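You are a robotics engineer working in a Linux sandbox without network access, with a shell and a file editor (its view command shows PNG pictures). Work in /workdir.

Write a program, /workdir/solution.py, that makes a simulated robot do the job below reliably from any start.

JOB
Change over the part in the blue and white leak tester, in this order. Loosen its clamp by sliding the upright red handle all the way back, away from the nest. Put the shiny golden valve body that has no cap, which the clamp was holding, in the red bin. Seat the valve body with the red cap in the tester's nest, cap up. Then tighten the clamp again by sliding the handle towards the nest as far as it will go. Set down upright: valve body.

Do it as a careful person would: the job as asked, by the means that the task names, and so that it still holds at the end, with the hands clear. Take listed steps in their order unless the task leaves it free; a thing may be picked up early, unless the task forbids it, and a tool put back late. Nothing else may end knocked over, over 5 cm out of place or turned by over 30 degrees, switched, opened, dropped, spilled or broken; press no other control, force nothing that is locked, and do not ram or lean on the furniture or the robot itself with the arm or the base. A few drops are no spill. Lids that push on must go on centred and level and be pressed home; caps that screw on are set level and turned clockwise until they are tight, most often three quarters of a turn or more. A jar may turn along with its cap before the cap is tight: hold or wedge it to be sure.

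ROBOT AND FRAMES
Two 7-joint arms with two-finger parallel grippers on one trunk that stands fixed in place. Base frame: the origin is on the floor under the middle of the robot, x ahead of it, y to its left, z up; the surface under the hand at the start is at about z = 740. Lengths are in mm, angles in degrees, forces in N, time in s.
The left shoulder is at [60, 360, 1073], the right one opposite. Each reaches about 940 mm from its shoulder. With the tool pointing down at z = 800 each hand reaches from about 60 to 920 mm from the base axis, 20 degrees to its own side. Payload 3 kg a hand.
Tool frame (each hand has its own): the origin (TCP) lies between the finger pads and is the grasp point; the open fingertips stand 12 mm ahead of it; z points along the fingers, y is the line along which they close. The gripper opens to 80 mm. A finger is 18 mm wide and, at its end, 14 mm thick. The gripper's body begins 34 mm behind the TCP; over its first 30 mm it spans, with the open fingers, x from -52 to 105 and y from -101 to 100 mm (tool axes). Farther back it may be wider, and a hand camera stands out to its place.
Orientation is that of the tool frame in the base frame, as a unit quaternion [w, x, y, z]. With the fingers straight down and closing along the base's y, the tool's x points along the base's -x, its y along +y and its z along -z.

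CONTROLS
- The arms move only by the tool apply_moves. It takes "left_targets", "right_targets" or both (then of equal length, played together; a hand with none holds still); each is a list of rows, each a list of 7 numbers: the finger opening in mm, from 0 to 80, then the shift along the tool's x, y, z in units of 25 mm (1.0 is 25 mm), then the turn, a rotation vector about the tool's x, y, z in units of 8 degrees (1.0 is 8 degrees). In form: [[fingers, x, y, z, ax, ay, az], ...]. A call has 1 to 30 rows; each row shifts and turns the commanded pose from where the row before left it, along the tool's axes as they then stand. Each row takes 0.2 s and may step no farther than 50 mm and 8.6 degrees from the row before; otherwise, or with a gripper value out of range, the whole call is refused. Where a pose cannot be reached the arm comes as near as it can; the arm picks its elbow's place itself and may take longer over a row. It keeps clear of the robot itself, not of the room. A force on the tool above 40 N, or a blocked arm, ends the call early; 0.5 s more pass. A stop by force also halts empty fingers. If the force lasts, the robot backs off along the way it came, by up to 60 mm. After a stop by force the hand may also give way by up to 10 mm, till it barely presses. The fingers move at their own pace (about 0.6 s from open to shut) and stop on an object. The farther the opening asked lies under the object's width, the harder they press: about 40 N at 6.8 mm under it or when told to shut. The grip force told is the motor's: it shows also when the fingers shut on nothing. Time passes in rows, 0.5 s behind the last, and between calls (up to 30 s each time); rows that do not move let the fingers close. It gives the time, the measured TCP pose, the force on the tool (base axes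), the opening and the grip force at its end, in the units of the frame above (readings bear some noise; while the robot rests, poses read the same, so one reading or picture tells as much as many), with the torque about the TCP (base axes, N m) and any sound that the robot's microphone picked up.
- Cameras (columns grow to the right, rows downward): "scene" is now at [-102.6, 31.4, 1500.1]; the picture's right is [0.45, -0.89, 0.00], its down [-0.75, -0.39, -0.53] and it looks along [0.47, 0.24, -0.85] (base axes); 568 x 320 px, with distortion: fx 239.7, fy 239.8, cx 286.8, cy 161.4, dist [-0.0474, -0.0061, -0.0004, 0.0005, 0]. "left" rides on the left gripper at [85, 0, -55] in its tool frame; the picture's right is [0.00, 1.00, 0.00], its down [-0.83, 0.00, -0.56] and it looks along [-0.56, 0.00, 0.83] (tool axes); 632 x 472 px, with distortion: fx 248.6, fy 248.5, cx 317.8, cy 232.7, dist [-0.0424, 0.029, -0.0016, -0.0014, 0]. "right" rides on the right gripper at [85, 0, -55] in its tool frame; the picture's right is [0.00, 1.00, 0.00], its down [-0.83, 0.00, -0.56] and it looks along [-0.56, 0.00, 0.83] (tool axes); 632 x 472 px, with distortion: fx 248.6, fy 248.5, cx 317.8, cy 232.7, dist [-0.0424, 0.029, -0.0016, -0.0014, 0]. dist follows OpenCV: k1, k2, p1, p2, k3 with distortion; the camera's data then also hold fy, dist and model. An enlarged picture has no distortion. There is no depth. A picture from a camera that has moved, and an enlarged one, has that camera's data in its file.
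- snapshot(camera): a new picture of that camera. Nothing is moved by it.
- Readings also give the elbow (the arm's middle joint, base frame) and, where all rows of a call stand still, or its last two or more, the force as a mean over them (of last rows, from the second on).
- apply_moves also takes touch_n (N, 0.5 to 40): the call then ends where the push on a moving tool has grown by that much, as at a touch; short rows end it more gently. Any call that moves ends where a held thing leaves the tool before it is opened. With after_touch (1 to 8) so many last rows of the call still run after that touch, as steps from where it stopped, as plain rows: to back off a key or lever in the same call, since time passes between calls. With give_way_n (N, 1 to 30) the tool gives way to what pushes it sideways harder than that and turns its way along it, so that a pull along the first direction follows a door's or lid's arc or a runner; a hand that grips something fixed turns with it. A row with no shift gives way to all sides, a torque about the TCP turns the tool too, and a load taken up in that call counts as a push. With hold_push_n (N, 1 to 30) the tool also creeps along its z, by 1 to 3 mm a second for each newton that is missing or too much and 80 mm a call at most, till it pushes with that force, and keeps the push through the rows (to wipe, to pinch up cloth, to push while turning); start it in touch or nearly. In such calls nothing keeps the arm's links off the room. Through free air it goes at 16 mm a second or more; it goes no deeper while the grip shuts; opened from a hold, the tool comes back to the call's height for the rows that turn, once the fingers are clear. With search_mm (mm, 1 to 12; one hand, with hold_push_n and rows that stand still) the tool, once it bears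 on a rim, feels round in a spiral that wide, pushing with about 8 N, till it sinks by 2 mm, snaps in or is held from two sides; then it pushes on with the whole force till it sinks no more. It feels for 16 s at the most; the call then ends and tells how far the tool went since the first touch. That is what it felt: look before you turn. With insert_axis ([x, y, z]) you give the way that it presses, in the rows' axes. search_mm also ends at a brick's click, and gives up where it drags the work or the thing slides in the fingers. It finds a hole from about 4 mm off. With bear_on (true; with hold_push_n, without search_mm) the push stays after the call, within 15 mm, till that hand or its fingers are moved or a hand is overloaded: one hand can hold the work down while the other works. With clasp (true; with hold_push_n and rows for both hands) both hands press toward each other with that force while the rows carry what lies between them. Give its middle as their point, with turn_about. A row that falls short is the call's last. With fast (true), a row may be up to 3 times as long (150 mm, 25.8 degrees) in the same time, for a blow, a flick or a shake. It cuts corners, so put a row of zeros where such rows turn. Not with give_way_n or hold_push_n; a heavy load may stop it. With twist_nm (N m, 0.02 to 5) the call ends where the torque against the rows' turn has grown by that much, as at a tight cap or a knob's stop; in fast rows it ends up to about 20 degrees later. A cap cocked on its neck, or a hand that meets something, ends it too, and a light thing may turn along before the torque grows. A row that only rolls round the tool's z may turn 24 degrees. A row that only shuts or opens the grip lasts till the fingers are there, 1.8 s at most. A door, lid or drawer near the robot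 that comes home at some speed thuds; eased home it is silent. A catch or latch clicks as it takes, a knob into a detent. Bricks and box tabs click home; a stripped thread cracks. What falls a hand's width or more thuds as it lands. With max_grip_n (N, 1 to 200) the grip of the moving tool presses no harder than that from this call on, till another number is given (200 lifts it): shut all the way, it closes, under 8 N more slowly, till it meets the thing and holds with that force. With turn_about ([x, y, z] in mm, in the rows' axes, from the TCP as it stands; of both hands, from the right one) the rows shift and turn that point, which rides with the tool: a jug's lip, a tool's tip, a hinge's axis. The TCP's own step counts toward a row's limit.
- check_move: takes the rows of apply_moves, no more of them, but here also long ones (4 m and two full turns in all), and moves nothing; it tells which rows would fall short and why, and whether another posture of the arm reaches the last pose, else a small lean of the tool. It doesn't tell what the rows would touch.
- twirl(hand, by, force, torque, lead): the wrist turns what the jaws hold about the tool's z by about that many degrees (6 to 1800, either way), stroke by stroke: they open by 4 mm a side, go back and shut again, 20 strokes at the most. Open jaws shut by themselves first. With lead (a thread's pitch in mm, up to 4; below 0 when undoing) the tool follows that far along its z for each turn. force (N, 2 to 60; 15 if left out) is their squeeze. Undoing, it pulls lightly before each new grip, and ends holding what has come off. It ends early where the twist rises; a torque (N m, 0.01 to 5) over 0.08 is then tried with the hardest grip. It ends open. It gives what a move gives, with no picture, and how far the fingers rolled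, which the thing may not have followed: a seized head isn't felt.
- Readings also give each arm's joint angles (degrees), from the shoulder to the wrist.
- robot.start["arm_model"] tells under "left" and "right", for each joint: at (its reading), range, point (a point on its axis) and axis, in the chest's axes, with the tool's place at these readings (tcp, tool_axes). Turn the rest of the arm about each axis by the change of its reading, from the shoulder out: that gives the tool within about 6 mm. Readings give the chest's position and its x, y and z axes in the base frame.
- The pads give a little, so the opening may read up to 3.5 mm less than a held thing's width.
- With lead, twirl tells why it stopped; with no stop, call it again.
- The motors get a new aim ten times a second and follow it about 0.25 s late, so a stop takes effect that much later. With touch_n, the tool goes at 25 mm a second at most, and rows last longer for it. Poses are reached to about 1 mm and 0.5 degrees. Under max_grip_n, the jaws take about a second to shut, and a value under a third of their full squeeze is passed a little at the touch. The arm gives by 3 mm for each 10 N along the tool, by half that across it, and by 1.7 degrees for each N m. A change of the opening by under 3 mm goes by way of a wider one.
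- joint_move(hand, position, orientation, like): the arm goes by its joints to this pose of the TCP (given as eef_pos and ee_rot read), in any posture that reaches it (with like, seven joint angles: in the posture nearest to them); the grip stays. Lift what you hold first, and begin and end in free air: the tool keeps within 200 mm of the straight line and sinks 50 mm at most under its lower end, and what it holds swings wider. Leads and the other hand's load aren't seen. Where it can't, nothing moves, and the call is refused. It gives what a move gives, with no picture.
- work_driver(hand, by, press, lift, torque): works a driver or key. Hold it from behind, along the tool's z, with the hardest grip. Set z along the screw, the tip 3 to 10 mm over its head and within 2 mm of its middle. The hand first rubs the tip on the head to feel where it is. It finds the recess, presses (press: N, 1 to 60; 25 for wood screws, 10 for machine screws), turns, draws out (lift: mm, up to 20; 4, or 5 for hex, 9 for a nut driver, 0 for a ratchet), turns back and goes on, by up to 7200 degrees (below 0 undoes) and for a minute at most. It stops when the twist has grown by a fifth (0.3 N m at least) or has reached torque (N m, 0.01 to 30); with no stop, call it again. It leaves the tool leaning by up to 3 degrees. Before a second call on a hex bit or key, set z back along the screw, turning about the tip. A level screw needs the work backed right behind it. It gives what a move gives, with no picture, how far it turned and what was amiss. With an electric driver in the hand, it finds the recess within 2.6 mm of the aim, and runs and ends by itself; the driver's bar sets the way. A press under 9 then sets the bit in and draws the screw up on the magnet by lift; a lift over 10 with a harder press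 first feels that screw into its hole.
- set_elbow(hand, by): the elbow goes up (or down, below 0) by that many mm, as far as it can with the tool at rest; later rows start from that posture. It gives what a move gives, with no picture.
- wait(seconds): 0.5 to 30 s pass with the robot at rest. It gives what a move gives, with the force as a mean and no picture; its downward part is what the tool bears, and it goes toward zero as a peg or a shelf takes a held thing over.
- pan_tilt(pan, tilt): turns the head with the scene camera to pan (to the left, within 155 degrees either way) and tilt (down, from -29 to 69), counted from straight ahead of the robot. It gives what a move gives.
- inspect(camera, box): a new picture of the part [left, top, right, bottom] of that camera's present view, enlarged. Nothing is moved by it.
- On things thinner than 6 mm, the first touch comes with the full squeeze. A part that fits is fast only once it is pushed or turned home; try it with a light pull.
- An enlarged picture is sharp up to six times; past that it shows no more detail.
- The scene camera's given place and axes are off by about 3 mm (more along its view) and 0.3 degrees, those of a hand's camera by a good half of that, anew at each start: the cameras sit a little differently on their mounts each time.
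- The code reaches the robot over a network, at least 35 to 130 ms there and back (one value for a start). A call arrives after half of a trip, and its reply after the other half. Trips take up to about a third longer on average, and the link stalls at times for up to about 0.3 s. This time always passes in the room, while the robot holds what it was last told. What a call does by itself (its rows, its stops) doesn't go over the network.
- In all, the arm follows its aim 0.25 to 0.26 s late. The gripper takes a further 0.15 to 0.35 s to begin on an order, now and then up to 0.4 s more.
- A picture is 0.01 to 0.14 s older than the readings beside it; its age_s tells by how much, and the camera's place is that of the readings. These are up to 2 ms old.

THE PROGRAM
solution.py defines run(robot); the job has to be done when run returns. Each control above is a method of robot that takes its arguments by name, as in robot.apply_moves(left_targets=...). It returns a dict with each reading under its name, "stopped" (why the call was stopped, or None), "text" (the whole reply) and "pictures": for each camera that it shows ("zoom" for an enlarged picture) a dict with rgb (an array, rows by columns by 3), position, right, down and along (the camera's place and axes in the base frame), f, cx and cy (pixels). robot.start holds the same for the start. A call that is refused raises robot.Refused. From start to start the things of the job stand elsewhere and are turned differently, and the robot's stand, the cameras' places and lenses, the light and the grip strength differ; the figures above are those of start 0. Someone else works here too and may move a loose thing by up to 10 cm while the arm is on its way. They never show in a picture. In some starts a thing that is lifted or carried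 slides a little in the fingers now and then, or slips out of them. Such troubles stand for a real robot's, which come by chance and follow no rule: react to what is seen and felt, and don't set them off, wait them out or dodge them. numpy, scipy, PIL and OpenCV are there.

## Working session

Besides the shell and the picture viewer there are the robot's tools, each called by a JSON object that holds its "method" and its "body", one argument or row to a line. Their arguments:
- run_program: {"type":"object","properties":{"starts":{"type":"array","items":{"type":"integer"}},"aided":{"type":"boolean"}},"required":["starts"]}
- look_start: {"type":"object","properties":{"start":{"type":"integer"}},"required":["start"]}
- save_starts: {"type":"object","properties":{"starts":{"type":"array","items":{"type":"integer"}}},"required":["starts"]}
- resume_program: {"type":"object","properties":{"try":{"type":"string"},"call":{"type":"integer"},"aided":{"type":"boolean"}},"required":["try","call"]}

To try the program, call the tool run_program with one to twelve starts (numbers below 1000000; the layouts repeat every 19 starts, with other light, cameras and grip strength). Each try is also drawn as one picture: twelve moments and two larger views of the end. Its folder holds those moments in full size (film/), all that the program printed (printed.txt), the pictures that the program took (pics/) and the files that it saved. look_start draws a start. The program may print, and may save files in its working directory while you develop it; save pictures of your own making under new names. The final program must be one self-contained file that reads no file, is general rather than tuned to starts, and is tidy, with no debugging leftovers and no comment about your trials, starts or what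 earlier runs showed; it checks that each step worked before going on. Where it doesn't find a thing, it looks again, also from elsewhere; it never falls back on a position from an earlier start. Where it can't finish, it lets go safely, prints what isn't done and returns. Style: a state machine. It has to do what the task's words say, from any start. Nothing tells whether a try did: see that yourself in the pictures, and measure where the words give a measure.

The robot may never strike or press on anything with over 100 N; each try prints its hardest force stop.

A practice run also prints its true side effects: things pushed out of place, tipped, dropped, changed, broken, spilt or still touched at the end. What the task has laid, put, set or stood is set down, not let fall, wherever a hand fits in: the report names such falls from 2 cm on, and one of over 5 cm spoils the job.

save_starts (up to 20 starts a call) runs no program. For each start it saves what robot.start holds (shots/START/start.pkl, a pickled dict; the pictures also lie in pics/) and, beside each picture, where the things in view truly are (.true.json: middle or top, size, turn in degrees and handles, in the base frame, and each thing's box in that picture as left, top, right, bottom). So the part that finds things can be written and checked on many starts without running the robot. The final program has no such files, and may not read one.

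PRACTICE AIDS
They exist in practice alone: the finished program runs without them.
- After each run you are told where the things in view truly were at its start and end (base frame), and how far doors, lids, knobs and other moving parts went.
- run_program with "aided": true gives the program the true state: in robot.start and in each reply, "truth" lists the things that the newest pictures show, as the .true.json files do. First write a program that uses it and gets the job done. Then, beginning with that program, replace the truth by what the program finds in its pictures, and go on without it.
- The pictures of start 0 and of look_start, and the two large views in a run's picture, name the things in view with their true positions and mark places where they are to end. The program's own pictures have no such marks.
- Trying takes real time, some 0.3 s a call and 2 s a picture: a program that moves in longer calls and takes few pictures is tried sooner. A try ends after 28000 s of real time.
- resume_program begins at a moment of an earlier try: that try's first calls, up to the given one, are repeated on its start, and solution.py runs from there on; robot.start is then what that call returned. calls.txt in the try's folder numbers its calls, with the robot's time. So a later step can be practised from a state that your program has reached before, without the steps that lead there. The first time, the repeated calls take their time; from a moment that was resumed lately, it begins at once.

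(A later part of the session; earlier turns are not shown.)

{"method": "run_program", "body": {
  "starts": [59,60,61,62,63,64,65,66,67,68,69,70]
}}

```text
start 59: the program ran to its end; ended at 167 s after 116 calls; force stops 0; side effects: none; picture: runs/041_start59/film.png
truly, at the start (base frame, mm): tester clamp middle [740.0, 45.0, 811.0], slid to 27.0 (shut 0.0, open 35.0); cracked valve body middle [740.0, 135.0, 795.0], turned -90.0 degrees; scrap bin middle [346.0, -51.0, 770.0], turned 13.0 degrees; capped valve body middle [400.0, 80.0, 767.0], turned -90.0 degrees; leak tester nest top [740.0, 135.0, 768.0], turned -90.0 degrees; press lever middle [812.0, -240.0, 1095.0], turned to -0.0 degrees (shut 0.0, open 100.0); press ram middle [800.0, -190.0, 966.0], slid to 0.0 (shut 0.0, open 42.0); rework bin middle [530.0, -250.0, 770.0], turned -88.0 degrees; brass valve blank middle [595.0, 400.0, 771.0], turned -88.0 degrees; marking punch middle [800.0, -190.0, 867.0], slid to -0.0 (shut 0.0, open 5.0); finished parts tray middle [555.0, 200.0, 750.0], turned -90.0 degrees; brass valve blank middle [525.0, 470.0, 771.0], turned -96.0 degrees; sponge middle [530.0, -430.0, 756.0]; blank tray middle [560.0, 470.0, 750.0], turned -90.0 degrees; air valve lever middle [850.0, 124.0, 924.0], turned to 0.0 degrees (shut 0.0, open 90.0); bench scale tare button middle [739.0, 425.0, 759.0], slid to -0.0 (shut 0.0, open 2.0)
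truly, at the end (base frame, mm): tester clamp middle [740.0, 18.0, 811.0], slid to -0.0 (shut 0.0, open 35.0); cracked valve body middle [326.0, -54.0, 770.0], turned -81.0 degrees; scrap bin middle [346.0, -51.0, 770.0], turned 13.0 degrees; capped valve body middle [400.0, 80.0, 767.0], turned -90.0 degrees; leak tester nest top [740.0, 135.0, 768.0], turned -90.0 degrees; small spray bottle trigger middle [295.0, -670.0, 920.0], turned to -0.0 degrees (shut 0.0, open 20.0); red dust cap middle [400.0, 74.0, 791.0], turned -90.0 degrees; small spray bottle middle [300.0, -640.0, 852.0], turned 80.0 degrees; finished parts tray middle [555.0, 200.0, 750.0], turned -90.0 degrees; air valve lever middle [850.0, 124.0, 924.0], turned to 0.0 degrees (shut 0.0, open 90.0); test button middle [850.0, 30.0, 897.0], slid to -0.0 (shut 0.0, open 4.0); sponge middle [530.0, -430.0, 756.0]; press ram middle [800.0, -190.0, 966.0], slid to 0.0 (shut 0.0, open 42.0); oil jug middle [620.0, -615.0, 812.0], turned 10.0 degrees; press lever middle [812.0, -240.0, 1095.0], turned to -0.0 degrees (shut 0.0, open 100.0); rework bin middle [530.0, -250.0, 770.0], turned -88.0 degrees
truly, parts that move: tester clamp slides from 0 (shut) to 35 (open) mm: 27 at the start, 0 to 27.2 on the way, -0 at the end; press lever turns from 0 (shut) to 100 (open) degrees: -0 at the start, -0 to -0 on the way, -0 at the end; press ram slides from 0 (shut) to 42 (open) mm: 0 at the start, 0 to 0 on the way, 0 at the end; marking punch slides from 0 (shut) to 5 (open) mm: -0 at the start, -0 to -0 on the way, -0 at the end; air valve lever turns from 0 (shut) to 90 (open) degrees: 0 at the start, 0 to 0 on the way, 0 at the end; bench scale tare button slides from 0 (shut) to 2 (open) mm: -0 at the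 start, -0 to -0 on the way, -0 at the end; small spray bottle trigger turns from 0 (shut) to 20 (open) degrees: -0 at the start, -0 to -0 on the way, -0 at the end; test button slides from 0 (shut) to 4 (open) mm: -0 at the start, -0 to -0 on the way, -0 at the end
GRASP: the valve body is no longer where it was seen
GRASP: the valve body is no longer where it was seen
GRASP: the valve body is no longer where it was seen
GRASP: the valve body is no longer where it was seen
GRASP: the valve body is no longer where it was seen
Not done: put the old valve body in the red bin; seat the capped valve body in the nest; tighten the clamp

start 60: the program ran to its end; ended at 190 s after 131 calls; force stops 0; side effects: none; picture: runs/041_start60/film.png
truly, at the start (base frame, mm): tester clamp middle [740.0, -5.0, 811.0], slid to 27.0 (shut 0.0, open 35.0); cracked valve body middle [740.0, 85.0, 795.0], turned -90.0 degrees; scrap bin middle [607.0, -76.0, 770.0], turned 37.0 degrees; capped valve body middle [400.0, 30.0, 767.0], turned -90.0 degrees; leak tester nest top [740.0, 85.0, 768.0], turned -90.0 degrees; press lever middle [812.0, -290.0, 1095.0], turned to -0.0 degrees (shut 0.0, open 100.0); press ram middle [800.0, -240.0, 966.0], slid to 0.0 (shut 0.0, open 42.0); air valve lever middle [850.0, 74.0, 924.0], turned to 0.0 degrees (shut 0.0, open 90.0); finished parts tray middle [555.0, 150.0, 750.0], turned -90.0 degrees; brass valve blank middle [595.0, 350.0, 771.0], turned -88.0 degrees; rework bin middle [530.0, -300.0, 770.0], turned -88.0 degrees; marking punch middle [800.0, -240.0, 867.0], slid to -0.0 (shut 0.0, open 5.0); brass valve blank middle [525.0, 420.0, 771.0], turned -96.0 degrees; red dust cap middle [400.0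, 24.0, 791.0], turned -90.0 degrees; bench scale tare button middle [739.0, 375.0, 759.0], slid to -0.0 (shut 0.0, open 2.0); test button middle [850.0, -20.0, 897.0], slid to -0.0 (shut 0.0, open 4.0)
truly, at the end (base frame, mm): tester clamp middle [740.0, 0.0, 811.0], slid to 32.5 (shut 0.0, open 35.0); cracked valve body middle [607.0, -78.0, 771.0], turned -89.0 degrees; scrap bin middle [607.0, -76.0, 770.0], turned 37.0 degrees; capped valve body middle [739.0, 88.0, 795.0], turned -90.0 degrees; leak tester nest top [740.0, 85.0, 768.0], turned -90.0 degrees; red dust cap middle [739.0, 82.0, 819.0], turned -90.0 degrees; air valve lever middle [850.0, 74.0, 924.0], turned to 0.0 degrees (shut 0.0, open 90.0); test button middle [850.0, -20.0, 897.0], slid to -0.0 (shut 0.0, open 4.0); finished parts tray middle [555.0, 150.0, 750.0], turned -90.0 degrees; press ram middle [800.0, -240.0, 966.0], slid to 0.0 (shut 0.0, open 42.0); marking punch middle [800.0, -240.0, 867.0], slid to -0.0 (shut 0.0, open 5.0); small spray bottle trigger middle [295.0, -720.0, 920.0], turned to -0.0 degrees (shut 0.0, open 20.0); thread plug gauge middle [890.0, 250.0, 753.0], turned -82.0 degrees; small spray bottle middle [300.0, -690.0, 852.0], turned 80.0 degrees; bench scale tare button middle [739.0, 375.0, 759.0], slid to -0.0 (shut 0.0, open 2.0); press lever middle [812.0, -290.0, 1095.0], turned to -0.0 degrees (shut 0.0, open 100.0)
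truly, parts that move: tester clamp slides from 0 (shut) to 35 (open) mm: 27 at the start, -0 to 32.5 on the way, 32.5 at the end; press lever turns from 0 (shut) to 100 (open) degrees: -0 at the start, -0 to -0 on the way, -0 at the end; press ram slides from 0 (shut) to 42 (open) mm: 0 at the start, 0 to 0 on the way, 0 at the end; air valve lever turns from 0 (shut) to 90 (open) degrees: 0 at the start, 0 to 0 on the way, 0 at the end; marking punch slides from 0 (shut) to 5 (open) mm: -0 at the start, -0 to -0 on the way, -0 at the end; bench scale tare button slides from 0 (shut) to 2 (open) mm: -0 at the start, -0 to -0 on the way, -0 at the end; test button slides from 0 (shut) to 4 (open) mm: -0 at the start, -0 to -0 on the way, -0 at the end; small spray bottle trigger turns from 0 (shut) to 20 (open) degrees: -0 at the start, -0 to -0 on the way, -0 at the end
CARRY: the valve body has left the fingers
The changeover is done.

start 61: the program ran to its end; ended at 137 s after 90 calls; force stops 0; side effects: none; picture: runs/041_start61/film.png
truly, at the start (base frame, mm): tester clamp middle [740.0, 45.0, 811.0], slid to 27.0 (shut 0.0, open 35.0); cracked valve body middle [740.0, 135.0, 795.0], turned -90.0 degrees; scrap bin middle [363.0, -240.0, 770.0], turned 114.0 degrees; capped valve body middle [400.0, 80.0, 767.0], turned -90.0 degrees; leak tester nest top [740.0, 135.0, 768.0], turned -90.0 degrees; press lever middle [812.0, -240.0, 1095.0], turned to -0.0 degrees (shut 0.0, open 100.0); press ram middle [800.0, -190.0, 966.0], slid to 0.0 (shut 0.0, open 42.0); finished parts tray middle [555.0, 200.0, 750.0], turned -90.0 degrees; red dust cap middle [400.0, 74.0, 791.0], turned -90.0 degrees; marking punch middle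 [800.0, -190.0, 867.0], slid to -0.0 (shut 0.0, open 5.0); brass valve blank middle [595.0, 400.0, 771.0], turned -88.0 degrees; deburring brush middle [870.0, -430.0, 883.0], turned to 0.0 degrees (shut 0.0, open 360.0); rework bin middle [530.0, -250.0, 770.0], turned -88.0 degrees; brush switch middle [747.0, -430.0, 780.0], turned to -30.0 degrees (shut -30.0, open 30.0); sponge middle [530.0, -430.0, 756.0]; brass valve blank middle [525.0, 470.0, 771.0], turned -96.0 degrees
truly, at the end (base frame, mm): tester clamp middle [740.0, 50.0, 811.0], slid to 32.5 (shut 0.0, open 35.0); cracked valve body middle [363.0, -240.0, 771.0], turned -89.0 degrees; scrap bin middle [363.0, -240.0, 770.0], turned 114.0 degrees; capped valve body middle [740.0, 138.0, 795.0], turned -90.0 degrees; leak tester nest top [740.0, 135.0, 768.0], turned -90.0 degrees; red dust cap middle [740.0, 132.0, 819.0], turned -90.0 degrees; air valve lever middle [850.0, 124.0, 924.0], turned to 0.0 degrees (shut 0.0, open 90.0); test button middle [850.0, 30.0, 897.0], slid to -0.0 (shut 0.0, open 4.0); finished parts tray middle [555.0, 200.0, 750.0], turned -90.0 degrees; small spray bottle trigger middle [295.0, -670.0, 920.0], turned to -0.0 degrees (shut 0.0, open 20.0); press ram middle [800.0, -190.0, 966.0], slid to 0.0 (shut 0.0, open 42.0); marking punch middle [800.0, -190.0, 867.0], slid to -0.0 (shut 0.0, open 5.0); thread plug gauge middle [890.0, 300.0, 753.0], turned -82.0 degrees; small spray bottle middle [300.0, -640.0, 852.0], turned 80.0 degrees; brass valve blank middle [595.0, 400.0, 771.0], turned -88.0 degrees; press lever middle [812.0, -240.0, 1095.0], turned to -0.0 degrees (shut 0.0, open 100.0)
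truly, parts that move: tester clamp slides from 0 (shut) to 35 (open) mm: 27 at the start, -0 to 32.5 on the way, 32.5 at the end; press lever turns from 0 (shut) to 100 (open) degrees: -0 at the start, -0 to -0 on the way, -0 at the end; press ram slides from 0 (shut) to 42 (open) mm: 0 at the start, 0 to 0 on the way, 0 at the end; marking punch slides from 0 (shut) to 5 (open) mm: -0 at the start, -0 to -0 on the way, -0 at the end; deburring brush turns from 0 (shut) to 360 (open) degrees: 0 at the start, 0 to 0 on the way, 0 at the end; brush switch turns from -30 (shut) to 30 (open) degrees: -30 at the start, -30 to -30 on the way, -30 at the end; air valve lever turns from 0 (shut) to 90 (open) degrees: 0 at the start, 0 to 0 on the way, 0 at the end; test button slides from 0 (shut) to 4 (open) mm: -0 at the start, -0 to -0 on the way, -0 at the end
The changeover is done.

start 62: the program ran to its end; ended at 127 s after 87 calls; force stops 0; side effects: none; picture: runs/041_start62/film.png
truly, at the start (base frame, mm): tester clamp middle [740.0, 45.0, 811.0], slid to 27.0 (shut 0.0, open 35.0); cracked valve body middle [740.0, 135.0, 795.0], turned -90.0 degrees; scrap bin middle [432.0, -77.0, 770.0], turned 86.0 degrees; capped valve body middle [400.0, 80.0, 767.0], turned -90.0 degrees; leak tester nest top [740.0, 135.0, 768.0], turned -90.0 degrees; rework bin middle [530.0, -250.0, 770.0], turned -88.0 degrees; press lever middle [812.0, -240.0, 1095.0], turned to -0.0 degrees (shut 0.0, open 100.0); press ram middle [800.0, -190.0, 966.0], slid to 0.0 (shut 0.0, open 42.0); sponge middle [530.0, -430.0, 756.0]; air valve lever middle [850.0, 124.0, 924.0], turned to 0.0 degrees (shut 0.0, open 90.0); finished parts tray middle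 [555.0, 200.0, 750.0], turned -90.0 degrees; marking punch middle [800.0, -190.0, 867.0], slid to -0.0 (shut 0.0, open 5.0); red dust cap middle [400.0, 74.0, 791.0], turned -90.0 degrees; brass valve blank middle [595.0, 400.0, 771.0], turned -88.0 degrees; brush switch middle [747.0, -430.0, 780.0], turned to -30.0 degrees (shut -30.0, open 30.0); brass valve blank middle [525.0, 470.0, 771.0], turned -96.0 degrees
truly, at the end (base frame, mm): tester clamp middle [740.0, 50.0, 811.0], slid to 32.5 (shut 0.0, open 35.0); cracked valve body middle [432.0, -76.0, 771.0], turned -89.0 degrees; scrap bin middle [432.0, -77.0, 770.0], turned 86.0 degrees; capped valve body middle [740.0, 138.0, 795.0], turned -90.0 degrees; leak tester nest top [740.0, 135.0, 768.0], turned -90.0 degrees; red dust cap middle [740.0, 132.0, 819.0], turned -90.0 degrees; air valve lever middle [850.0, 124.0, 924.0], turned to 0.0 degrees (shut 0.0, open 90.0); test button middle [850.0, 30.0, 897.0], slid to -0.0 (shut 0.0, open 4.0); finished parts tray middle [555.0, 200.0, 750.0], turned -90.0 degrees; small spray bottle trigger middle [295.0, -670.0, 920.0], turned to -0.0 degrees (shut 0.0, open 20.0); press ram middle [800.0, -190.0, 966.0], slid to 0.0 (shut 0.0, open 42.0); marking punch middle [800.0, -190.0, 867.0], slid to -0.0 (shut 0.0, open 5.0); small spray bottle middle [300.0, -640.0, 852.0], turned 80.0 degrees; thread plug gauge middle [890.0, 300.0, 753.0], turned -82.0 degrees; brass valve blank middle [595.0, 400.0, 771.0], turned -88.0 degrees; bench scale tare button middle [739.0, 425.0, 759.0], slid to -0.0 (shut 0.0, open 2.0)
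truly, parts that move: tester clamp slides from 0 (shut) to 35 (open) mm: 27 at the start, -0 to 32.5 on the way, 32.5 at the end; press lever turns from 0 (shut) to 100 (open) degrees: -0 at the start, -0 to -0 on the way, -0 at the end; press ram slides from 0 (shut) to 42 (open) mm: 0 at the start, 0 to 0 on the way, 0 at the end; air valve lever turns from 0 (shut) to 90 (open) degrees: 0 at the start, 0 to 0 on the way, 0 at the end; marking punch slides from 0 (shut) to 5 (open) mm: -0 at the start, -0 to -0 on the way, -0 at the end; brush switch turns from -30 (shut) to 30 (open) degrees: -30 at the start, -30 to -30 on the way, -30 at the end; small spray bottle trigger turns from 0 (shut) to 20 (open) degrees: -0 at the start, -0 to -0 on the way, -0 at the end; test button slides from 0 (shut) to 4 (open) mm: -0 at the start, -0 to -0 on the way, -0 at the end
The changeover is done.

start 63: the program ran to its end; ended at 131 s after 90 calls; force stops 0; side effects: none; picture: runs/041_start63/film.png
truly, at the start (base frame, mm): tester clamp middle [740.0, 45.0, 811.0], slid to 27.0 (shut 0.0, open 35.0); cracked valve body middle [740.0, 135.0, 795.0], turned -90.0 degrees; scrap bin middle [334.0, -53.0, 770.0], turned -154.0 degrees; capped valve body middle [400.0, 80.0, 767.0], turned -90.0 degrees; leak tester nest top [740.0, 135.0, 768.0], turned -90.0 degrees; press lever middle [812.0, -240.0, 1095.0], turned to -0.0 degrees (shut 0.0, open 100.0); press ram middle [800.0, -190.0, 966.0], slid to 0.0 (shut 0.0, open 42.0); rework bin middle [530.0, -250.0, 770.0], turned -88.0 degrees; marking punch middle [800.0, -190.0, 867.0], slid to -0.0 (shut 0.0, open 5.0); sponge middle [530.0, -430.0, 756.0]; red dust cap middle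 [400.0, 74.0, 791.0], turned -90.0 degrees; brush switch middle [747.0, -430.0, 780.0], turned to -30.0 degrees (shut -30.0, open 30.0); finished parts tray middle [555.0, 200.0, 750.0], turned -90.0 degrees; deburring brush middle [870.0, -430.0, 883.0], turned to 0.0 degrees (shut 0.0, open 360.0); brass valve blank middle [595.0, 400.0, 771.0], turned -88.0 degrees; air valve lever middle [850.0, 124.0, 924.0], turned to 0.0 degrees (shut 0.0, open 90.0)
truly, at the end (base frame, mm): tester clamp middle [740.0, 50.0, 811.0], slid to 32.5 (shut 0.0, open 35.0); cracked valve body middle [332.0, -55.0, 771.0], turned -91.0 degrees; scrap bin middle [334.0, -53.0, 770.0], turned -154.0 degrees; capped valve body middle [740.0, 138.0, 795.0], turned -90.0 degrees; leak tester nest top [740.0, 135.0, 768.0], turned -90.0 degrees; red dust cap middle [740.0, 132.0, 819.0], turned -90.0 degrees; air valve lever middle [850.0, 124.0, 924.0], turned to 0.0 degrees (shut 0.0, open 90.0); test button middle [850.0, 30.0, 897.0], slid to -0.0 (shut 0.0, open 4.0); finished parts tray middle [555.0, 200.0, 750.0], turned -90.0 degrees; small spray bottle trigger middle [295.0, -670.0, 920.0], turned to -0.0 degrees (shut 0.0, open 20.0); press ram middle [800.0, -190.0, 966.0], slid to 0.0 (shut 0.0, open 42.0); marking punch middle [800.0, -190.0, 867.0], slid to -0.0 (shut 0.0, open 5.0); thread plug gauge middle [890.0, 300.0, 753.0], turned -82.0 degrees; small spray bottle middle [300.0, -640.0, 852.0], turned 80.0 degrees; brass valve blank middle [595.0, 400.0, 771.0], turned -88.0 degrees; bench scale tare button middle [739.0, 425.0, 759.0], slid to -0.0 (shut 0.0, open 2.0)
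truly, parts that move: tester clamp slides from 0 (shut) to 35 (open) mm: 27 at the start, -0 to 32.5 on the way, 32.5 at the end; press lever turns from 0 (shut) to 100 (open) degrees: -0 at the start, -0 to -0 on the way, -0 at the end; press ram slides from 0 (shut) to 42 (open) mm: 0 at the start, 0 to 0 on the way, 0 at the end; marking punch slides from 0 (shut) to 5 (open) mm: -0 at the start, -0 to -0 on the way, -0 at the end; brush switch turns from -30 (shut) to 30 (open) degrees: -30 at the start, -30 to -30 on the way, -30 at the end; deburring brush turns from 0 (shut) to 360 (open) degrees: 0 at the start, 0 to 0 on the way, 0 at the end; air valve lever turns from 0 (shut) to 90 (open) degrees: 0 at the start, 0 to 0 on the way, 0 at the end; test button slides from 0 (shut) to 4 (open) mm: -0 at the start, -0 to -0 on the way, -0 at the end
The changeover is done.

start 64: the program ran to its end; ended at 129 s after 86 calls; force stops 0; side effects: none; picture: runs/041_start64/film.png
truly, at the start (base frame, mm): tester clamp middle [740.0, -5.0, 811.0], slid to 27.0 (shut 0.0, open 35.0); cracked valve body middle [740.0, 85.0, 795.0], turned -90.0 degrees; scrap bin middle [358.0, -101.0, 770.0], turned 146.0 degrees; capped valve body middle [400.0, 30.0, 767.0], turned -90.0 degrees; leak tester nest top [740.0, 85.0, 768.0], turned -90.0 degrees; press ram middle [800.0, -240.0, 966.0], slid to 0.0 (shut 0.0, open 42.0); press lever middle [812.0, -290.0, 1095.0], turned to -0.0 degrees (shut 0.0, open 100.0); rework bin middle [530.0, -300.0, 770.0], turned -88.0 degrees; air valve lever middle [850.0, 74.0, 924.0], turned to 0.0 degrees (shut 0.0, open 90.0); marking punch middle [800.0, -240.0, 867.0], slid to -0.0 (shut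 0.0, open 5.0); sponge middle [530.0, -480.0, 756.0]; test button middle [850.0, -20.0, 897.0], slid to -0.0 (shut 0.0, open 4.0); brush switch middle [747.0, -480.0, 780.0], turned to -30.0 degrees (shut -30.0, open 30.0); brass valve blank middle [595.0, 350.0, 771.0], turned -88.0 degrees; finished parts tray middle [555.0, 150.0, 750.0], turned -90.0 degrees; bench scale tare button middle [739.0, 375.0, 759.0], slid to -0.0 (shut 0.0, open 2.0)
truly, at the end (base frame, mm): tester clamp middle [740.0, 0.0, 811.0], slid to 32.5 (shut 0.0, open 35.0); cracked valve body middle [359.0, -101.0, 771.0], turned -89.0 degrees; scrap bin middle [358.0, -101.0, 770.0], turned 146.0 degrees; capped valve body middle [740.0, 88.0, 795.0], turned -90.0 degrees; leak tester nest top [740.0, 85.0, 768.0], turned -90.0 degrees; red dust cap middle [740.0, 82.0, 819.0], turned -90.0 degrees; air valve lever middle [850.0, 74.0, 924.0], turned to 0.0 degrees (shut 0.0, open 90.0); test button middle [850.0, -20.0, 897.0], slid to -0.0 (shut 0.0, open 4.0); finished parts tray middle [555.0, 150.0, 750.0], turned -90.0 degrees; press ram middle [800.0, -240.0, 966.0], slid to 0.0 (shut 0.0, open 42.0); marking punch middle [800.0, -240.0, 867.0], slid to -0.0 (shut 0.0, open 5.0); small spray bottle trigger middle [295.0, -720.0, 920.0], turned to -0.0 degrees (shut 0.0, open 20.0); thread plug gauge middle [890.0, 250.0, 753.0], turned -82.0 degrees; brass valve blank middle [595.0, 350.0, 771.0], turned -88.0 degrees; small spray bottle middle [300.0, -690.0, 852.0], turned 80.0 degrees; bench scale tare button middle [739.0, 375.0, 759.0], slid to -0.0 (shut 0.0, open 2.0)
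truly, parts that move: tester clamp slides from 0 (shut) to 35 (open) mm: 27 at the start, -0 to 32.5 on the way, 32.5 at the end; press ram slides from 0 (shut) to 42 (open) mm: 0 at the start, 0 to 0 on the way, 0 at the end; press lever turns from 0 (shut) to 100 (open) degrees: -0 at the start, -0 to -0 on the way, -0 at the end; air valve lever turns from 0 (shut) to 90 (open) degrees: 0 at the start, 0 to 0 on the way, 0 at the end; marking punch slides from 0 (shut) to 5 (open) mm: -0 at the start, -0 to -0 on the way, -0 at the end; test button slides from 0 (shut) to 4 (open) mm: -0 at the start, -0 to -0 on the way, -0 at the end; brush switch turns from -30 (shut) to 30 (open) degrees: -30 at the start, -30 to -30 on the way, -30 at the end; bench scale tare button slides from 0 (shut) to 2 (open) mm: -0 at the start, -0 to -0 on the way, -0 at the end
The changeover is done.

start 65: the program ran to its end; ended at 128 s after 88 calls; force stops 0; side effects: none; picture: runs/041_start65/film.png
truly, at the start (base frame, mm): tester clamp middle [790.0, 45.0, 811.0], slid to 27.0 (shut 0.0, open 35.0); cracked valve body middle [790.0, 135.0, 795.0], turned -90.0 degrees; scrap bin middle [652.0, -77.0, 770.0], turned 151.0 degrees; capped valve body middle [450.0, 80.0, 767.0], turned -90.0 degrees; leak tester nest top [790.0, 135.0, 768.0], turned -90.0 degrees; press lever middle [862.0, -240.0, 1095.0], turned to -0.0 degrees (shut 0.0, open 100.0); press ram middle [850.0, -190.0, 966.0], slid to 0.0 (shut 0.0, open 42.0); red dust cap middle [450.0, 74.0, 791.0], turned -90.0 degrees; rework bin middle [580.0, -250.0, 770.0], turned -88.0 degrees; finished parts tray middle [605.0, 200.0, 750.0], turned -90.0 degrees; marking punch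 middle [850.0, -190.0, 867.0], slid to -0.0 (shut 0.0, open 5.0); brass valve blank middle [645.0, 400.0, 771.0], turned -88.0 degrees; sponge middle [580.0, -430.0, 756.0]; brass valve blank middle [575.0, 470.0, 771.0], turned -96.0 degrees; brush switch middle [797.0, -430.0, 780.0], turned to -30.0 degrees (shut -30.0, open 30.0); blank tray middle [610.0, 470.0, 750.0], turned -90.0 degrees
truly, at the end (base frame, mm): tester clamp middle [790.0, 50.0, 811.0], slid to 32.5 (shut 0.0, open 35.0); cracked valve body middle [652.0, -76.0, 771.0], turned -89.0 degrees; scrap bin middle [652.0, -77.0, 770.0], turned 151.0 degrees; capped valve body middle [789.0, 138.0, 795.0], turned -90.0 degrees; leak tester nest top [790.0, 135.0, 768.0], turned -90.0 degrees; red dust cap middle [789.0, 132.0, 819.0], turned -90.0 degrees; air valve lever middle [900.0, 124.0, 924.0], turned to 0.0 degrees (shut 0.0, open 90.0); test button middle [900.0, 30.0, 897.0], slid to -0.0 (shut 0.0, open 4.0); finished parts tray middle [605.0, 200.0, 750.0], turned -90.0 degrees; small spray bottle trigger middle [345.0, -670.0, 920.0], turned to -0.0 degrees (shut 0.0, open 20.0); press ram middle [850.0, -190.0, 966.0], slid to 0.0 (shut 0.0, open 42.0); marking punch middle [850.0, -190.0, 867.0], slid to -0.0 (shut 0.0, open 5.0); small spray bottle middle [350.0, -640.0, 852.0], turned 80.0 degrees; thread plug gauge middle [940.0, 300.0, 753.0], turned -82.0 degrees; brass valve blank middle [645.0, 400.0, 771.0], turned -88.0 degrees; bench scale tare button middle [789.0, 425.0, 759.0], slid to -0.0 (shut 0.0, open 2.0)
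truly, parts that move: tester clamp slides from 0 (shut) to 35 (open) mm: 27 at the start, -0 to 32.5 on the way, 32.5 at the end; press lever turns from 0 (shut) to 100 (open) degrees: -0 at the start, -0 to -0 on the way, -0 at the end; press ram slides from 0 (shut) to 42 (open) mm: 0 at the start, 0 to 0 on the way, 0 at the end; marking punch slides from 0 (shut) to 5 (open) mm: -0 at the start, -0 to -0 on the way, -0 at the end; brush switch turns from -30 (shut) to 30 (open) degrees: -30 at the start, -30 to -30 on the way, -30 at the end; small spray bottle trigger turns from 0 (shut) to 20 (open) degrees: -0 at the start, -0 to -0 on the way, -0 at the end; air valve lever turns from 0 (shut) to 90 (open) degrees: 0 at the start, 0 to 0 on the way, 0 at the end; test button slides from 0 (shut) to 4 (open) mm: -0 at the start, -0 to -0 on the way, -0 at the end
The changeover is done.

start 66: the program ran to its end; ended at 139 s after 92 calls; force stops 0; side effects: none; picture: runs/041_start66/film.png
truly, at the start (base frame, mm): tester clamp middle [740.0, 95.0, 811.0], slid to 27.0 (shut 0.0, open 35.0); cracked valve body middle [740.0, 185.0, 795.0], turned -90.0 degrees; scrap bin middle [364.0, -79.0, 770.0], turned -115.0 degrees; capped valve body middle [400.0, 130.0, 767.0], turned -90.0 degrees; leak tester nest top [740.0, 185.0, 768.0], turned -90.0 degrees; press lever middle [812.0, -190.0, 1095.0], turned to -0.0 degrees (shut 0.0, open 100.0); press ram middle [800.0, -140.0, 966.0], slid to 0.0 (shut 0.0, open 42.0); marking punch middle [800.0, -140.0, 867.0], slid to -0.0 (shut 0.0, open 5.0); rework bin middle [530.0, -200.0, 770.0], turned -88.0 degrees; air valve lever middle [850.0, 174.0, 924.0], turned to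 0.0 degrees (shut 0.0, open 90.0); finished parts tray middle [555.0, 250.0, 750.0], turned -90.0 degrees; sponge middle [530.0, -380.0, 756.0]; brass valve blank middle [595.0, 450.0, 771.0], turned -88.0 degrees; brush switch middle [747.0, -380.0, 780.0], turned to -30.0 degrees (shut -30.0, open 30.0); red dust cap middle [400.0, 124.0, 791.0], turned -90.0 degrees; deburring brush middle [870.0, -380.0, 883.0], turned to 0.0 degrees (shut 0.0, open 360.0)
truly, at the end (base frame, mm): tester clamp middle [740.0, 100.0, 811.0], slid to 32.5 (shut 0.0, open 35.0); cracked valve body middle [362.0, -82.0, 771.0], turned -86.0 degrees; scrap bin middle [364.0, -79.0, 770.0], turned -115.0 degrees; capped valve body middle [739.0, 188.0, 795.0], turned -90.0 degrees; leak tester nest top [740.0, 185.0, 768.0], turned -90.0 degrees; red dust cap middle [739.0, 182.0, 819.0], turned -90.0 degrees; air valve lever middle [850.0, 174.0, 924.0], turned to 0.0 degrees (shut 0.0, open 90.0); test button middle [850.0, 80.0, 897.0], slid to -0.0 (shut 0.0, open 4.0); finished parts tray middle [555.0, 250.0, 750.0], turned -90.0 degrees; small spray bottle trigger middle [295.0, -620.0, 920.0], turned to -0.0 degrees (shut 0.0, open 20.0); press ram middle [800.0, -140.0, 966.0], slid to 0.0 (shut 0.0, open 42.0); marking punch middle [800.0, -140.0, 867.0], slid to -0.0 (shut 0.0, open 5.0); small spray bottle middle [300.0, -590.0, 852.0], turned 80.0 degrees; thread plug gauge middle [890.0, 350.0, 753.0], turned -82.0 degrees; brass valve blank middle [595.0, 450.0, 771.0], turned -88.0 degrees; press lever middle [812.0, -190.0, 1095.0], turned to -0.0 degrees (shut 0.0, open 100.0)
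truly, parts that move: tester clamp slides from 0 (shut) to 35 (open) mm: 27 at the start, -0 to 32.5 on the way, 32.5 at the end; press lever turns from 0 (shut) to 100 (open) degrees: -0 at the start, -0 to -0 on the way, -0 at the end; press ram slides from 0 (shut) to 42 (open) mm: 0 at the start, 0 to 0 on the way, 0 at the end; marking punch slides from 0 (shut) to 5 (open) mm: -0 at the start, -0 to -0 on the way, -0 at the end; air valve lever turns from 0 (shut) to 90 (open) degrees: 0 at the start, 0 to 0 on the way, 0 at the end; brush switch turns from -30 (shut) to 30 (open) degrees: -30 at the start, -30 to -30 on the way, -30 at the end; deburring brush turns from 0 (shut) to 360 (open) degrees: 0 at the start, 0 to 0 on the way, 0 at the end; small spray bottle trigger turns from 0 (shut) to 20 (open) degrees: -0 at the start, -0 to -0 on the way, -0 at the end
The changeover is done.

start 67: the program ran to its end; ended at 134 s after 88 calls; force stops 0; side effects: none; picture: runs/041_start67/film.png
truly, at the start (base frame, mm): tester clamp middle [740.0, 95.0, 811.0], slid to 27.0 (shut 0.0, open 35.0); cracked valve body middle [740.0, 185.0, 795.0], turned -90.0 degrees; scrap bin middle [500.0, -23.0, 770.0], turned 97.0 degrees; capped valve body middle [400.0, 130.0, 767.0], turned -90.0 degrees; leak tester nest top [740.0, 185.0, 768.0], turned -90.0 degrees; brass valve blank middle [595.0, 450.0, 771.0], turned -88.0 degrees; finished parts tray middle [555.0, 250.0, 750.0], turned -90.0 degrees; press lever middle [812.0, -190.0, 1095.0], turned to -0.0 degrees (shut 0.0, open 100.0); brass valve blank middle [525.0, 520.0, 771.0], turned -96.0 degrees; rework bin middle [530.0, -200.0, 770.0], turned -88.0 degrees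; press ram middle [800.0, -140.0, 966.0], slid to 0.0 (shut 0.0, open 42.0); blank tray middle [560.0, 520.0, 750.0], turned -90.0 degrees; red dust cap middle [400.0, 124.0, 791.0], turned -90.0 degrees; bench scale tare button middle [739.0, 475.0, 759.0], slid to -0.0 (shut 0.0, open 2.0); brass valve blank middle [525.0, 590.0, 771.0], turned -86.0 degrees; air valve lever middle [850.0, 174.0, 924.0], turned to 0.0 degrees (shut 0.0, open 90.0)
truly, at the end (base frame, mm): tester clamp middle [740.0, 100.0, 811.0], slid to 32.5 (shut 0.0, open 35.0); cracked valve body middle [500.0, -23.0, 771.0], turned -90.0 degrees; scrap bin middle [500.0, -23.0, 770.0], turned 97.0 degrees; capped valve body middle [740.0, 188.0, 795.0], turned -90.0 degrees; leak tester nest top [740.0, 185.0, 768.0], turned -90.0 degrees; red dust cap middle [740.0, 182.0, 819.0], turned -90.0 degrees; air valve lever middle [850.0, 174.0, 924.0], turned to 0.0 degrees (shut 0.0, open 90.0); test button middle [850.0, 80.0, 897.0], slid to -0.0 (shut 0.0, open 4.0); finished parts tray middle [555.0, 250.0, 750.0], turned -90.0 degrees; small spray bottle trigger middle [295.0, -620.0, 920.0], turned to -0.0 degrees (shut 0.0, open 20.0); press ram middle [800.0, -140.0, 966.0], slid to 0.0 (shut 0.0, open 42.0); marking punch middle [800.0, -140.0, 867.0], slid to -0.0 (shut 0.0, open 5.0); small spray bottle middle [300.0, -590.0, 852.0], turned 80.0 degrees; thread plug gauge middle [890.0, 350.0, 753.0], turned -82.0 degrees; brass valve blank middle [595.0, 450.0, 771.0], turned -88.0 degrees; bench scale tare button middle [739.0, 475.0, 759.0], slid to -0.0 (shut 0.0, open 2.0)
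truly, parts that move: tester clamp slides from 0 (shut) to 35 (open) mm: 27 at the start, -0 to 32.5 on the way, 32.5 at the end; press lever turns from 0 (shut) to 100 (open) degrees: -0 at the start, -0 to -0 on the way, -0 at the end; press ram slides from 0 (shut) to 42 (open) mm: 0 at the start, 0 to 0 on the way, 0 at the end; bench scale tare button slides from 0 (shut) to 2 (open) mm: -0 at the start, -0 to -0 on the way, -0 at the end; air valve lever turns from 0 (shut) to 90 (open) degrees: 0 at the start, 0 to 0 on the way, 0 at the end; small spray bottle trigger turns from 0 (shut) to 20 (open) degrees: -0 at the start, -0 to -0 on the way, -0 at the end; marking punch slides from 0 (shut) to 5 (open) mm: -0 at the start, -0 to -0 on the way, -0 at the end; test button slides from 0 (shut) to 4 (open) mm: -0 at the start, -0 to -0 on the way, -0 at the end
The changeover is done.

start 68: the program ran to its end; ended at 135 s after 88 calls; force stops 0; side effects: none; picture: runs/041_start68/film.png
truly, at the start (base frame, mm): tester clamp middle [740.0, -5.0, 811.0], slid to 27.0 (shut 0.0, open 35.0); cracked valve body middle [740.0, 85.0, 795.0], turned -90.0 degrees; scrap bin middle [637.0, -143.0, 770.0], turned -90.0 degrees; capped valve body middle [400.0, 30.0, 767.0], turned -90.0 degrees; leak tester nest top [740.0, 85.0, 768.0], turned -90.0 degrees; press lever middle [812.0, -290.0, 1095.0], turned to -0.0 degrees (shut 0.0, open 100.0); press ram middle [800.0, -240.0, 966.0], slid to 0.0 (shut 0.0, open 42.0); air valve lever middle [850.0, 74.0, 924.0], turned to 0.0 degrees (shut 0.0, open 90.0); marking punch middle [800.0, -240.0, 867.0], slid to -0.0 (shut 0.0, open 5.0); rework bin middle [530.0, -300.0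, 770.0], turned -88.0 degrees; finished parts tray middle [555.0, 150.0, 750.0], turned -90.0 degrees; brass valve blank middle [595.0, 350.0, 771.0], turned -88.0 degrees; test button middle [850.0, -20.0, 897.0], slid to -0.0 (shut 0.0, open 4.0); sponge middle [530.0, -480.0, 756.0]; bench scale tare button middle [739.0, 375.0, 759.0], slid to -0.0 (shut 0.0, open 2.0); brush switch middle [747.0, -480.0, 780.0], turned to -30.0 degrees (shut -30.0, open 30.0)
truly, at the end (base frame, mm): tester clamp middle [740.0, 0.0, 811.0], slid to 32.5 (shut 0.0, open 35.0); cracked valve body middle [636.0, -142.0, 771.0], turned -88.0 degrees; scrap bin middle [637.0, -143.0, 770.0], turned -90.0 degrees; capped valve body middle [740.0, 88.0, 795.0], turned -90.0 degrees; leak tester nest top [740.0, 85.0, 768.0], turned -90.0 degrees; red dust cap middle [740.0, 82.0, 819.0], turned -90.0 degrees; air valve lever middle [850.0, 74.0, 924.0], turned to 0.0 degrees (shut 0.0, open 90.0); test button middle [850.0, -20.0, 897.0], slid to -0.0 (shut 0.0, open 4.0); finished parts tray middle [555.0, 150.0, 750.0], turned -90.0 degrees; press ram middle [800.0, -240.0, 966.0], slid to 0.0 (shut 0.0, open 42.0); marking punch middle [800.0, -240.0, 867.0], slid to -0.0 (shut 0.0, open 5.0); small spray bottle trigger middle [295.0, -720.0, 920.0], turned to -0.0 degrees (shut 0.0, open 20.0); thread plug gauge middle [890.0, 250.0, 753.0], turned -82.0 degrees; brass valve blank middle [595.0, 350.0, 771.0], turned -88.0 degrees; small spray bottle middle [300.0, -690.0, 852.0], turned 80.0 degrees; press lever middle [812.0, -290.0, 1095.0], turned to -0.0 degrees (shut 0.0, open 100.0)
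truly, parts that move: tester clamp slides from 0 (shut) to 35 (open) mm: 27 at the start, -0 to 32.5 on the way, 32.5 at the end; press lever turns from 0 (shut) to 100 (open) degrees: -0 at the start, -0 to -0 on the way, -0 at the end; press ram slides from 0 (shut) to 42 (open) mm: 0 at the start, 0 to 0 on the way, 0 at the end; air valve lever turns from 0 (shut) to 90 (open) degrees: 0 at the start, 0 to 0 on the way, 0 at the end; marking punch slides from 0 (shut) to 5 (open) mm: -0 at the start, -0 to -0 on the way, -0 at the end; test button slides from 0 (shut) to 4 (open) mm: -0 at the start, -0 to -0 on the way, -0 at the end; bench scale tare button slides from 0 (shut) to 2 (open) mm: -0 at the start, -0 to -0 on the way, -0 at the end; brush switch turns from -30 (shut) to 30 (open) degrees: -30 at the start, -30 to -30 on the way, -30 at the end
The changeover is done.

start 69: the program ran to its end; ended at 137 s after 87 calls; force stops 0; side effects: none; picture: runs/041_start69/film.png
truly, at the start (base frame, mm): tester clamp middle [740.0, -5.0, 811.0], slid to 27.0 (shut 0.0, open 35.0); cracked valve body middle [740.0, 85.0, 795.0], turned -90.0 degrees; scrap bin middle [316.0, -217.0, 770.0], turned 101.0 degrees; capped valve body middle [400.0, 30.0, 767.0], turned -90.0 degrees; leak tester nest top [740.0, 85.0, 768.0], turned -90.0 degrees; air valve lever middle [850.0, 74.0, 924.0], turned to 0.0 degrees (shut 0.0, open 90.0); press lever middle [812.0, -290.0, 1095.0], turned to -0.0 degrees (shut 0.0, open 100.0); press ram middle [800.0, -240.0, 966.0], slid to 0.0 (shut 0.0, open 42.0); test button middle [850.0, -20.0, 897.0], slid to -0.0 (shut 0.0, open 4.0); rework bin middle [530.0, -300.0, 770.0], turned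 -88.0 degrees; finished parts tray middle [555.0, 150.0, 750.0], turned -90.0 degrees; marking punch middle [800.0, -240.0, 867.0], slid to -0.0 (shut 0.0, open 5.0); brass valve blank middle [595.0, 350.0, 771.0], turned -88.0 degrees; bench scale tare button middle [739.0, 375.0, 759.0], slid to -0.0 (shut 0.0, open 2.0); sponge middle [530.0, -480.0, 756.0]; red dust cap middle [400.0, 24.0, 791.0], turned -90.0 degrees
truly, at the end (base frame, mm): tester clamp middle [740.0, 0.0, 811.0], slid to 32.5 (shut 0.0, open 35.0); cracked valve body middle [316.0, -216.0, 771.0], turned -89.0 degrees; scrap bin middle [316.0, -217.0, 770.0], turned 101.0 degrees; capped valve body middle [740.0, 88.0, 795.0], turned -90.0 degrees; leak tester nest top [740.0, 85.0, 768.0], turned -90.0 degrees; red dust cap middle [740.0, 82.0, 819.0], turned -90.0 degrees; air valve lever middle [850.0, 74.0, 924.0], turned to 0.0 degrees (shut 0.0, open 90.0); test button middle [850.0, -20.0, 897.0], slid to -0.0 (shut 0.0, open 4.0); finished parts tray middle [555.0, 150.0, 750.0], turned -90.0 degrees; press ram middle [800.0, -240.0, 966.0], slid to 0.0 (shut 0.0, open 42.0); marking punch middle [800.0, -240.0, 867.0], slid to -0.0 (shut 0.0, open 5.0); small spray bottle trigger middle [295.0, -720.0, 920.0], turned to -0.0 degrees (shut 0.0, open 20.0); thread plug gauge middle [890.0, 250.0, 753.0], turned -82.0 degrees; brass valve blank middle [595.0, 350.0, 771.0], turned -88.0 degrees; small spray bottle middle [300.0, -690.0, 852.0], turned 80.0 degrees; bench scale tare button middle [739.0, 375.0, 759.0], slid to -0.0 (shut 0.0, open 2.0)
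truly, parts that move: tester clamp slides from 0 (shut) to 35 (open) mm: 27 at the start, -0 to 32.5 on the way, 32.5 at the end; air valve lever turns from 0 (shut) to 90 (open) degrees: 0 at the start, 0 to 0 on the way, 0 at the end; press lever turns from 0 (shut) to 100 (open) degrees: -0 at the start, -0 to -0 on the way, -0 at the end; press ram slides from 0 (shut) to 42 (open) mm: 0 at the start, 0 to 0 on the way, 0 at the end; test button slides from 0 (shut) to 4 (open) mm: -0 at the start, -0 to -0 on the way, -0 at the end; marking punch slides from 0 (shut) to 5 (open) mm: -0 at the start, -0 to -0 on the way, -0 at the end; bench scale tare button slides from 0 (shut) to 2 (open) mm: -0 at the start, -0 to -0 on the way, -0 at the end; small spray bottle trigger turns from 0 (shut) to 20 (open) degrees: -0 at the start, -0 to -0 on the way, -0 at the end
The changeover is done.

start 70: the program ran to its end; ended at 135 s after 89 calls; force stops 0; side effects: none; picture: runs/041_start70/film.png
truly, at the start (base frame, mm): tester clamp middle [740.0, -5.0, 811.0], slid to 27.0 (shut 0.0, open 35.0); cracked valve body middle [740.0, 85.0, 795.0], turned -90.0 degrees; scrap bin middle [300.0, -119.0, 770.0], turned -160.0 degrees; capped valve body middle [400.0, 30.0, 767.0], turned -90.0 degrees; leak tester nest top [740.0, 85.0, 768.0], turned -90.0 degrees; air valve lever middle [850.0, 74.0, 924.0], turned to 0.0 degrees (shut 0.0, open 90.0); press lever middle [812.0, -290.0, 1095.0], turned to -0.0 degrees (shut 0.0, open 100.0); finished parts tray middle [555.0, 150.0, 750.0], turned -90.0 degrees; press ram middle [800.0, -240.0, 966.0], slid to 0.0 (shut 0.0, open 42.0); brass valve blank middle [595.0, 350.0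, 771.0], turned -88.0 degrees; rework bin middle [530.0, -300.0, 770.0], turned -88.0 degrees; marking punch middle [800.0, -240.0, 867.0], slid to -0.0 (shut 0.0, open 5.0); bench scale tare button middle [739.0, 375.0, 759.0], slid to -0.0 (shut 0.0, open 2.0); brass valve blank middle [525.0, 420.0, 771.0], turned -96.0 degrees; blank tray middle [560.0, 420.0, 750.0], turned -90.0 degrees; red dust cap middle [400.0, 24.0, 791.0], turned -90.0 degrees
truly, at the end (base frame, mm): tester clamp middle [740.0, 0.0, 811.0], slid to 32.5 (shut 0.0, open 35.0); cracked valve body middle [302.0, -120.0, 771.0], turned -89.0 degrees; scrap bin middle [300.0, -119.0, 770.0], turned -160.0 degrees; capped valve body middle [740.0, 88.0, 795.0], turned -90.0 degrees; leak tester nest top [740.0, 85.0, 768.0], turned -90.0 degrees; red dust cap middle [740.0, 82.0, 819.0], turned -90.0 degrees; air valve lever middle [850.0, 74.0, 924.0], turned to 0.0 degrees (shut 0.0, open 90.0); test button middle [850.0, -20.0, 897.0], slid to -0.0 (shut 0.0, open 4.0); finished parts tray middle [555.0, 150.0, 750.0], turned -90.0 degrees; press ram middle [800.0, -240.0, 966.0], slid to 0.0 (shut 0.0, open 42.0); marking punch middle [800.0, -240.0, 867.0], slid to -0.0 (shut 0.0, open 5.0); small spray bottle trigger middle [295.0, -720.0, 920.0], turned to -0.0 degrees (shut 0.0, open 20.0); thread plug gauge middle [890.0, 250.0, 753.0], turned -82.0 degrees; brass valve blank middle [595.0, 350.0, 771.0], turned -88.0 degrees; small spray bottle middle [300.0, -690.0, 852.0], turned 80.0 degrees; bench scale tare button middle [739.0, 375.0, 759.0], slid to -0.0 (shut 0.0, open 2.0)
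truly, parts that move: tester clamp slides from 0 (shut) to 35 (open) mm: 27 at the start, -0 to 32.5 on the way, 32.5 at the end; air valve lever turns from 0 (shut) to 90 (open) degrees: 0 at the start, 0 to 0 on the way, 0 at the end; press lever turns from 0 (shut) to 100 (open) degrees: -0 at the start, -0 to -0 on the way, -0 at the end; press ram slides from 0 (shut) to 42 (open) mm: 0 at the start, 0 to 0 on the way, 0 at the end; marking punch slides from 0 (shut) to 5 (open) mm: -0 at the start, -0 to -0 on the way, -0 at the end; bench scale tare button slides from 0 (shut) to 2 (open) mm: -0 at the start, -0 to -0 on the way, -0 at the end; test button slides from 0 (shut) to 4 (open) mm: -0 at the start, -0 to -0 on the way, -0 at the end; small spray bottle trigger turns from 0 (shut) to 20 (open) degrees: -0 at the start, -0 to -0 on the way, -0 at the end
The changeover is done.
```

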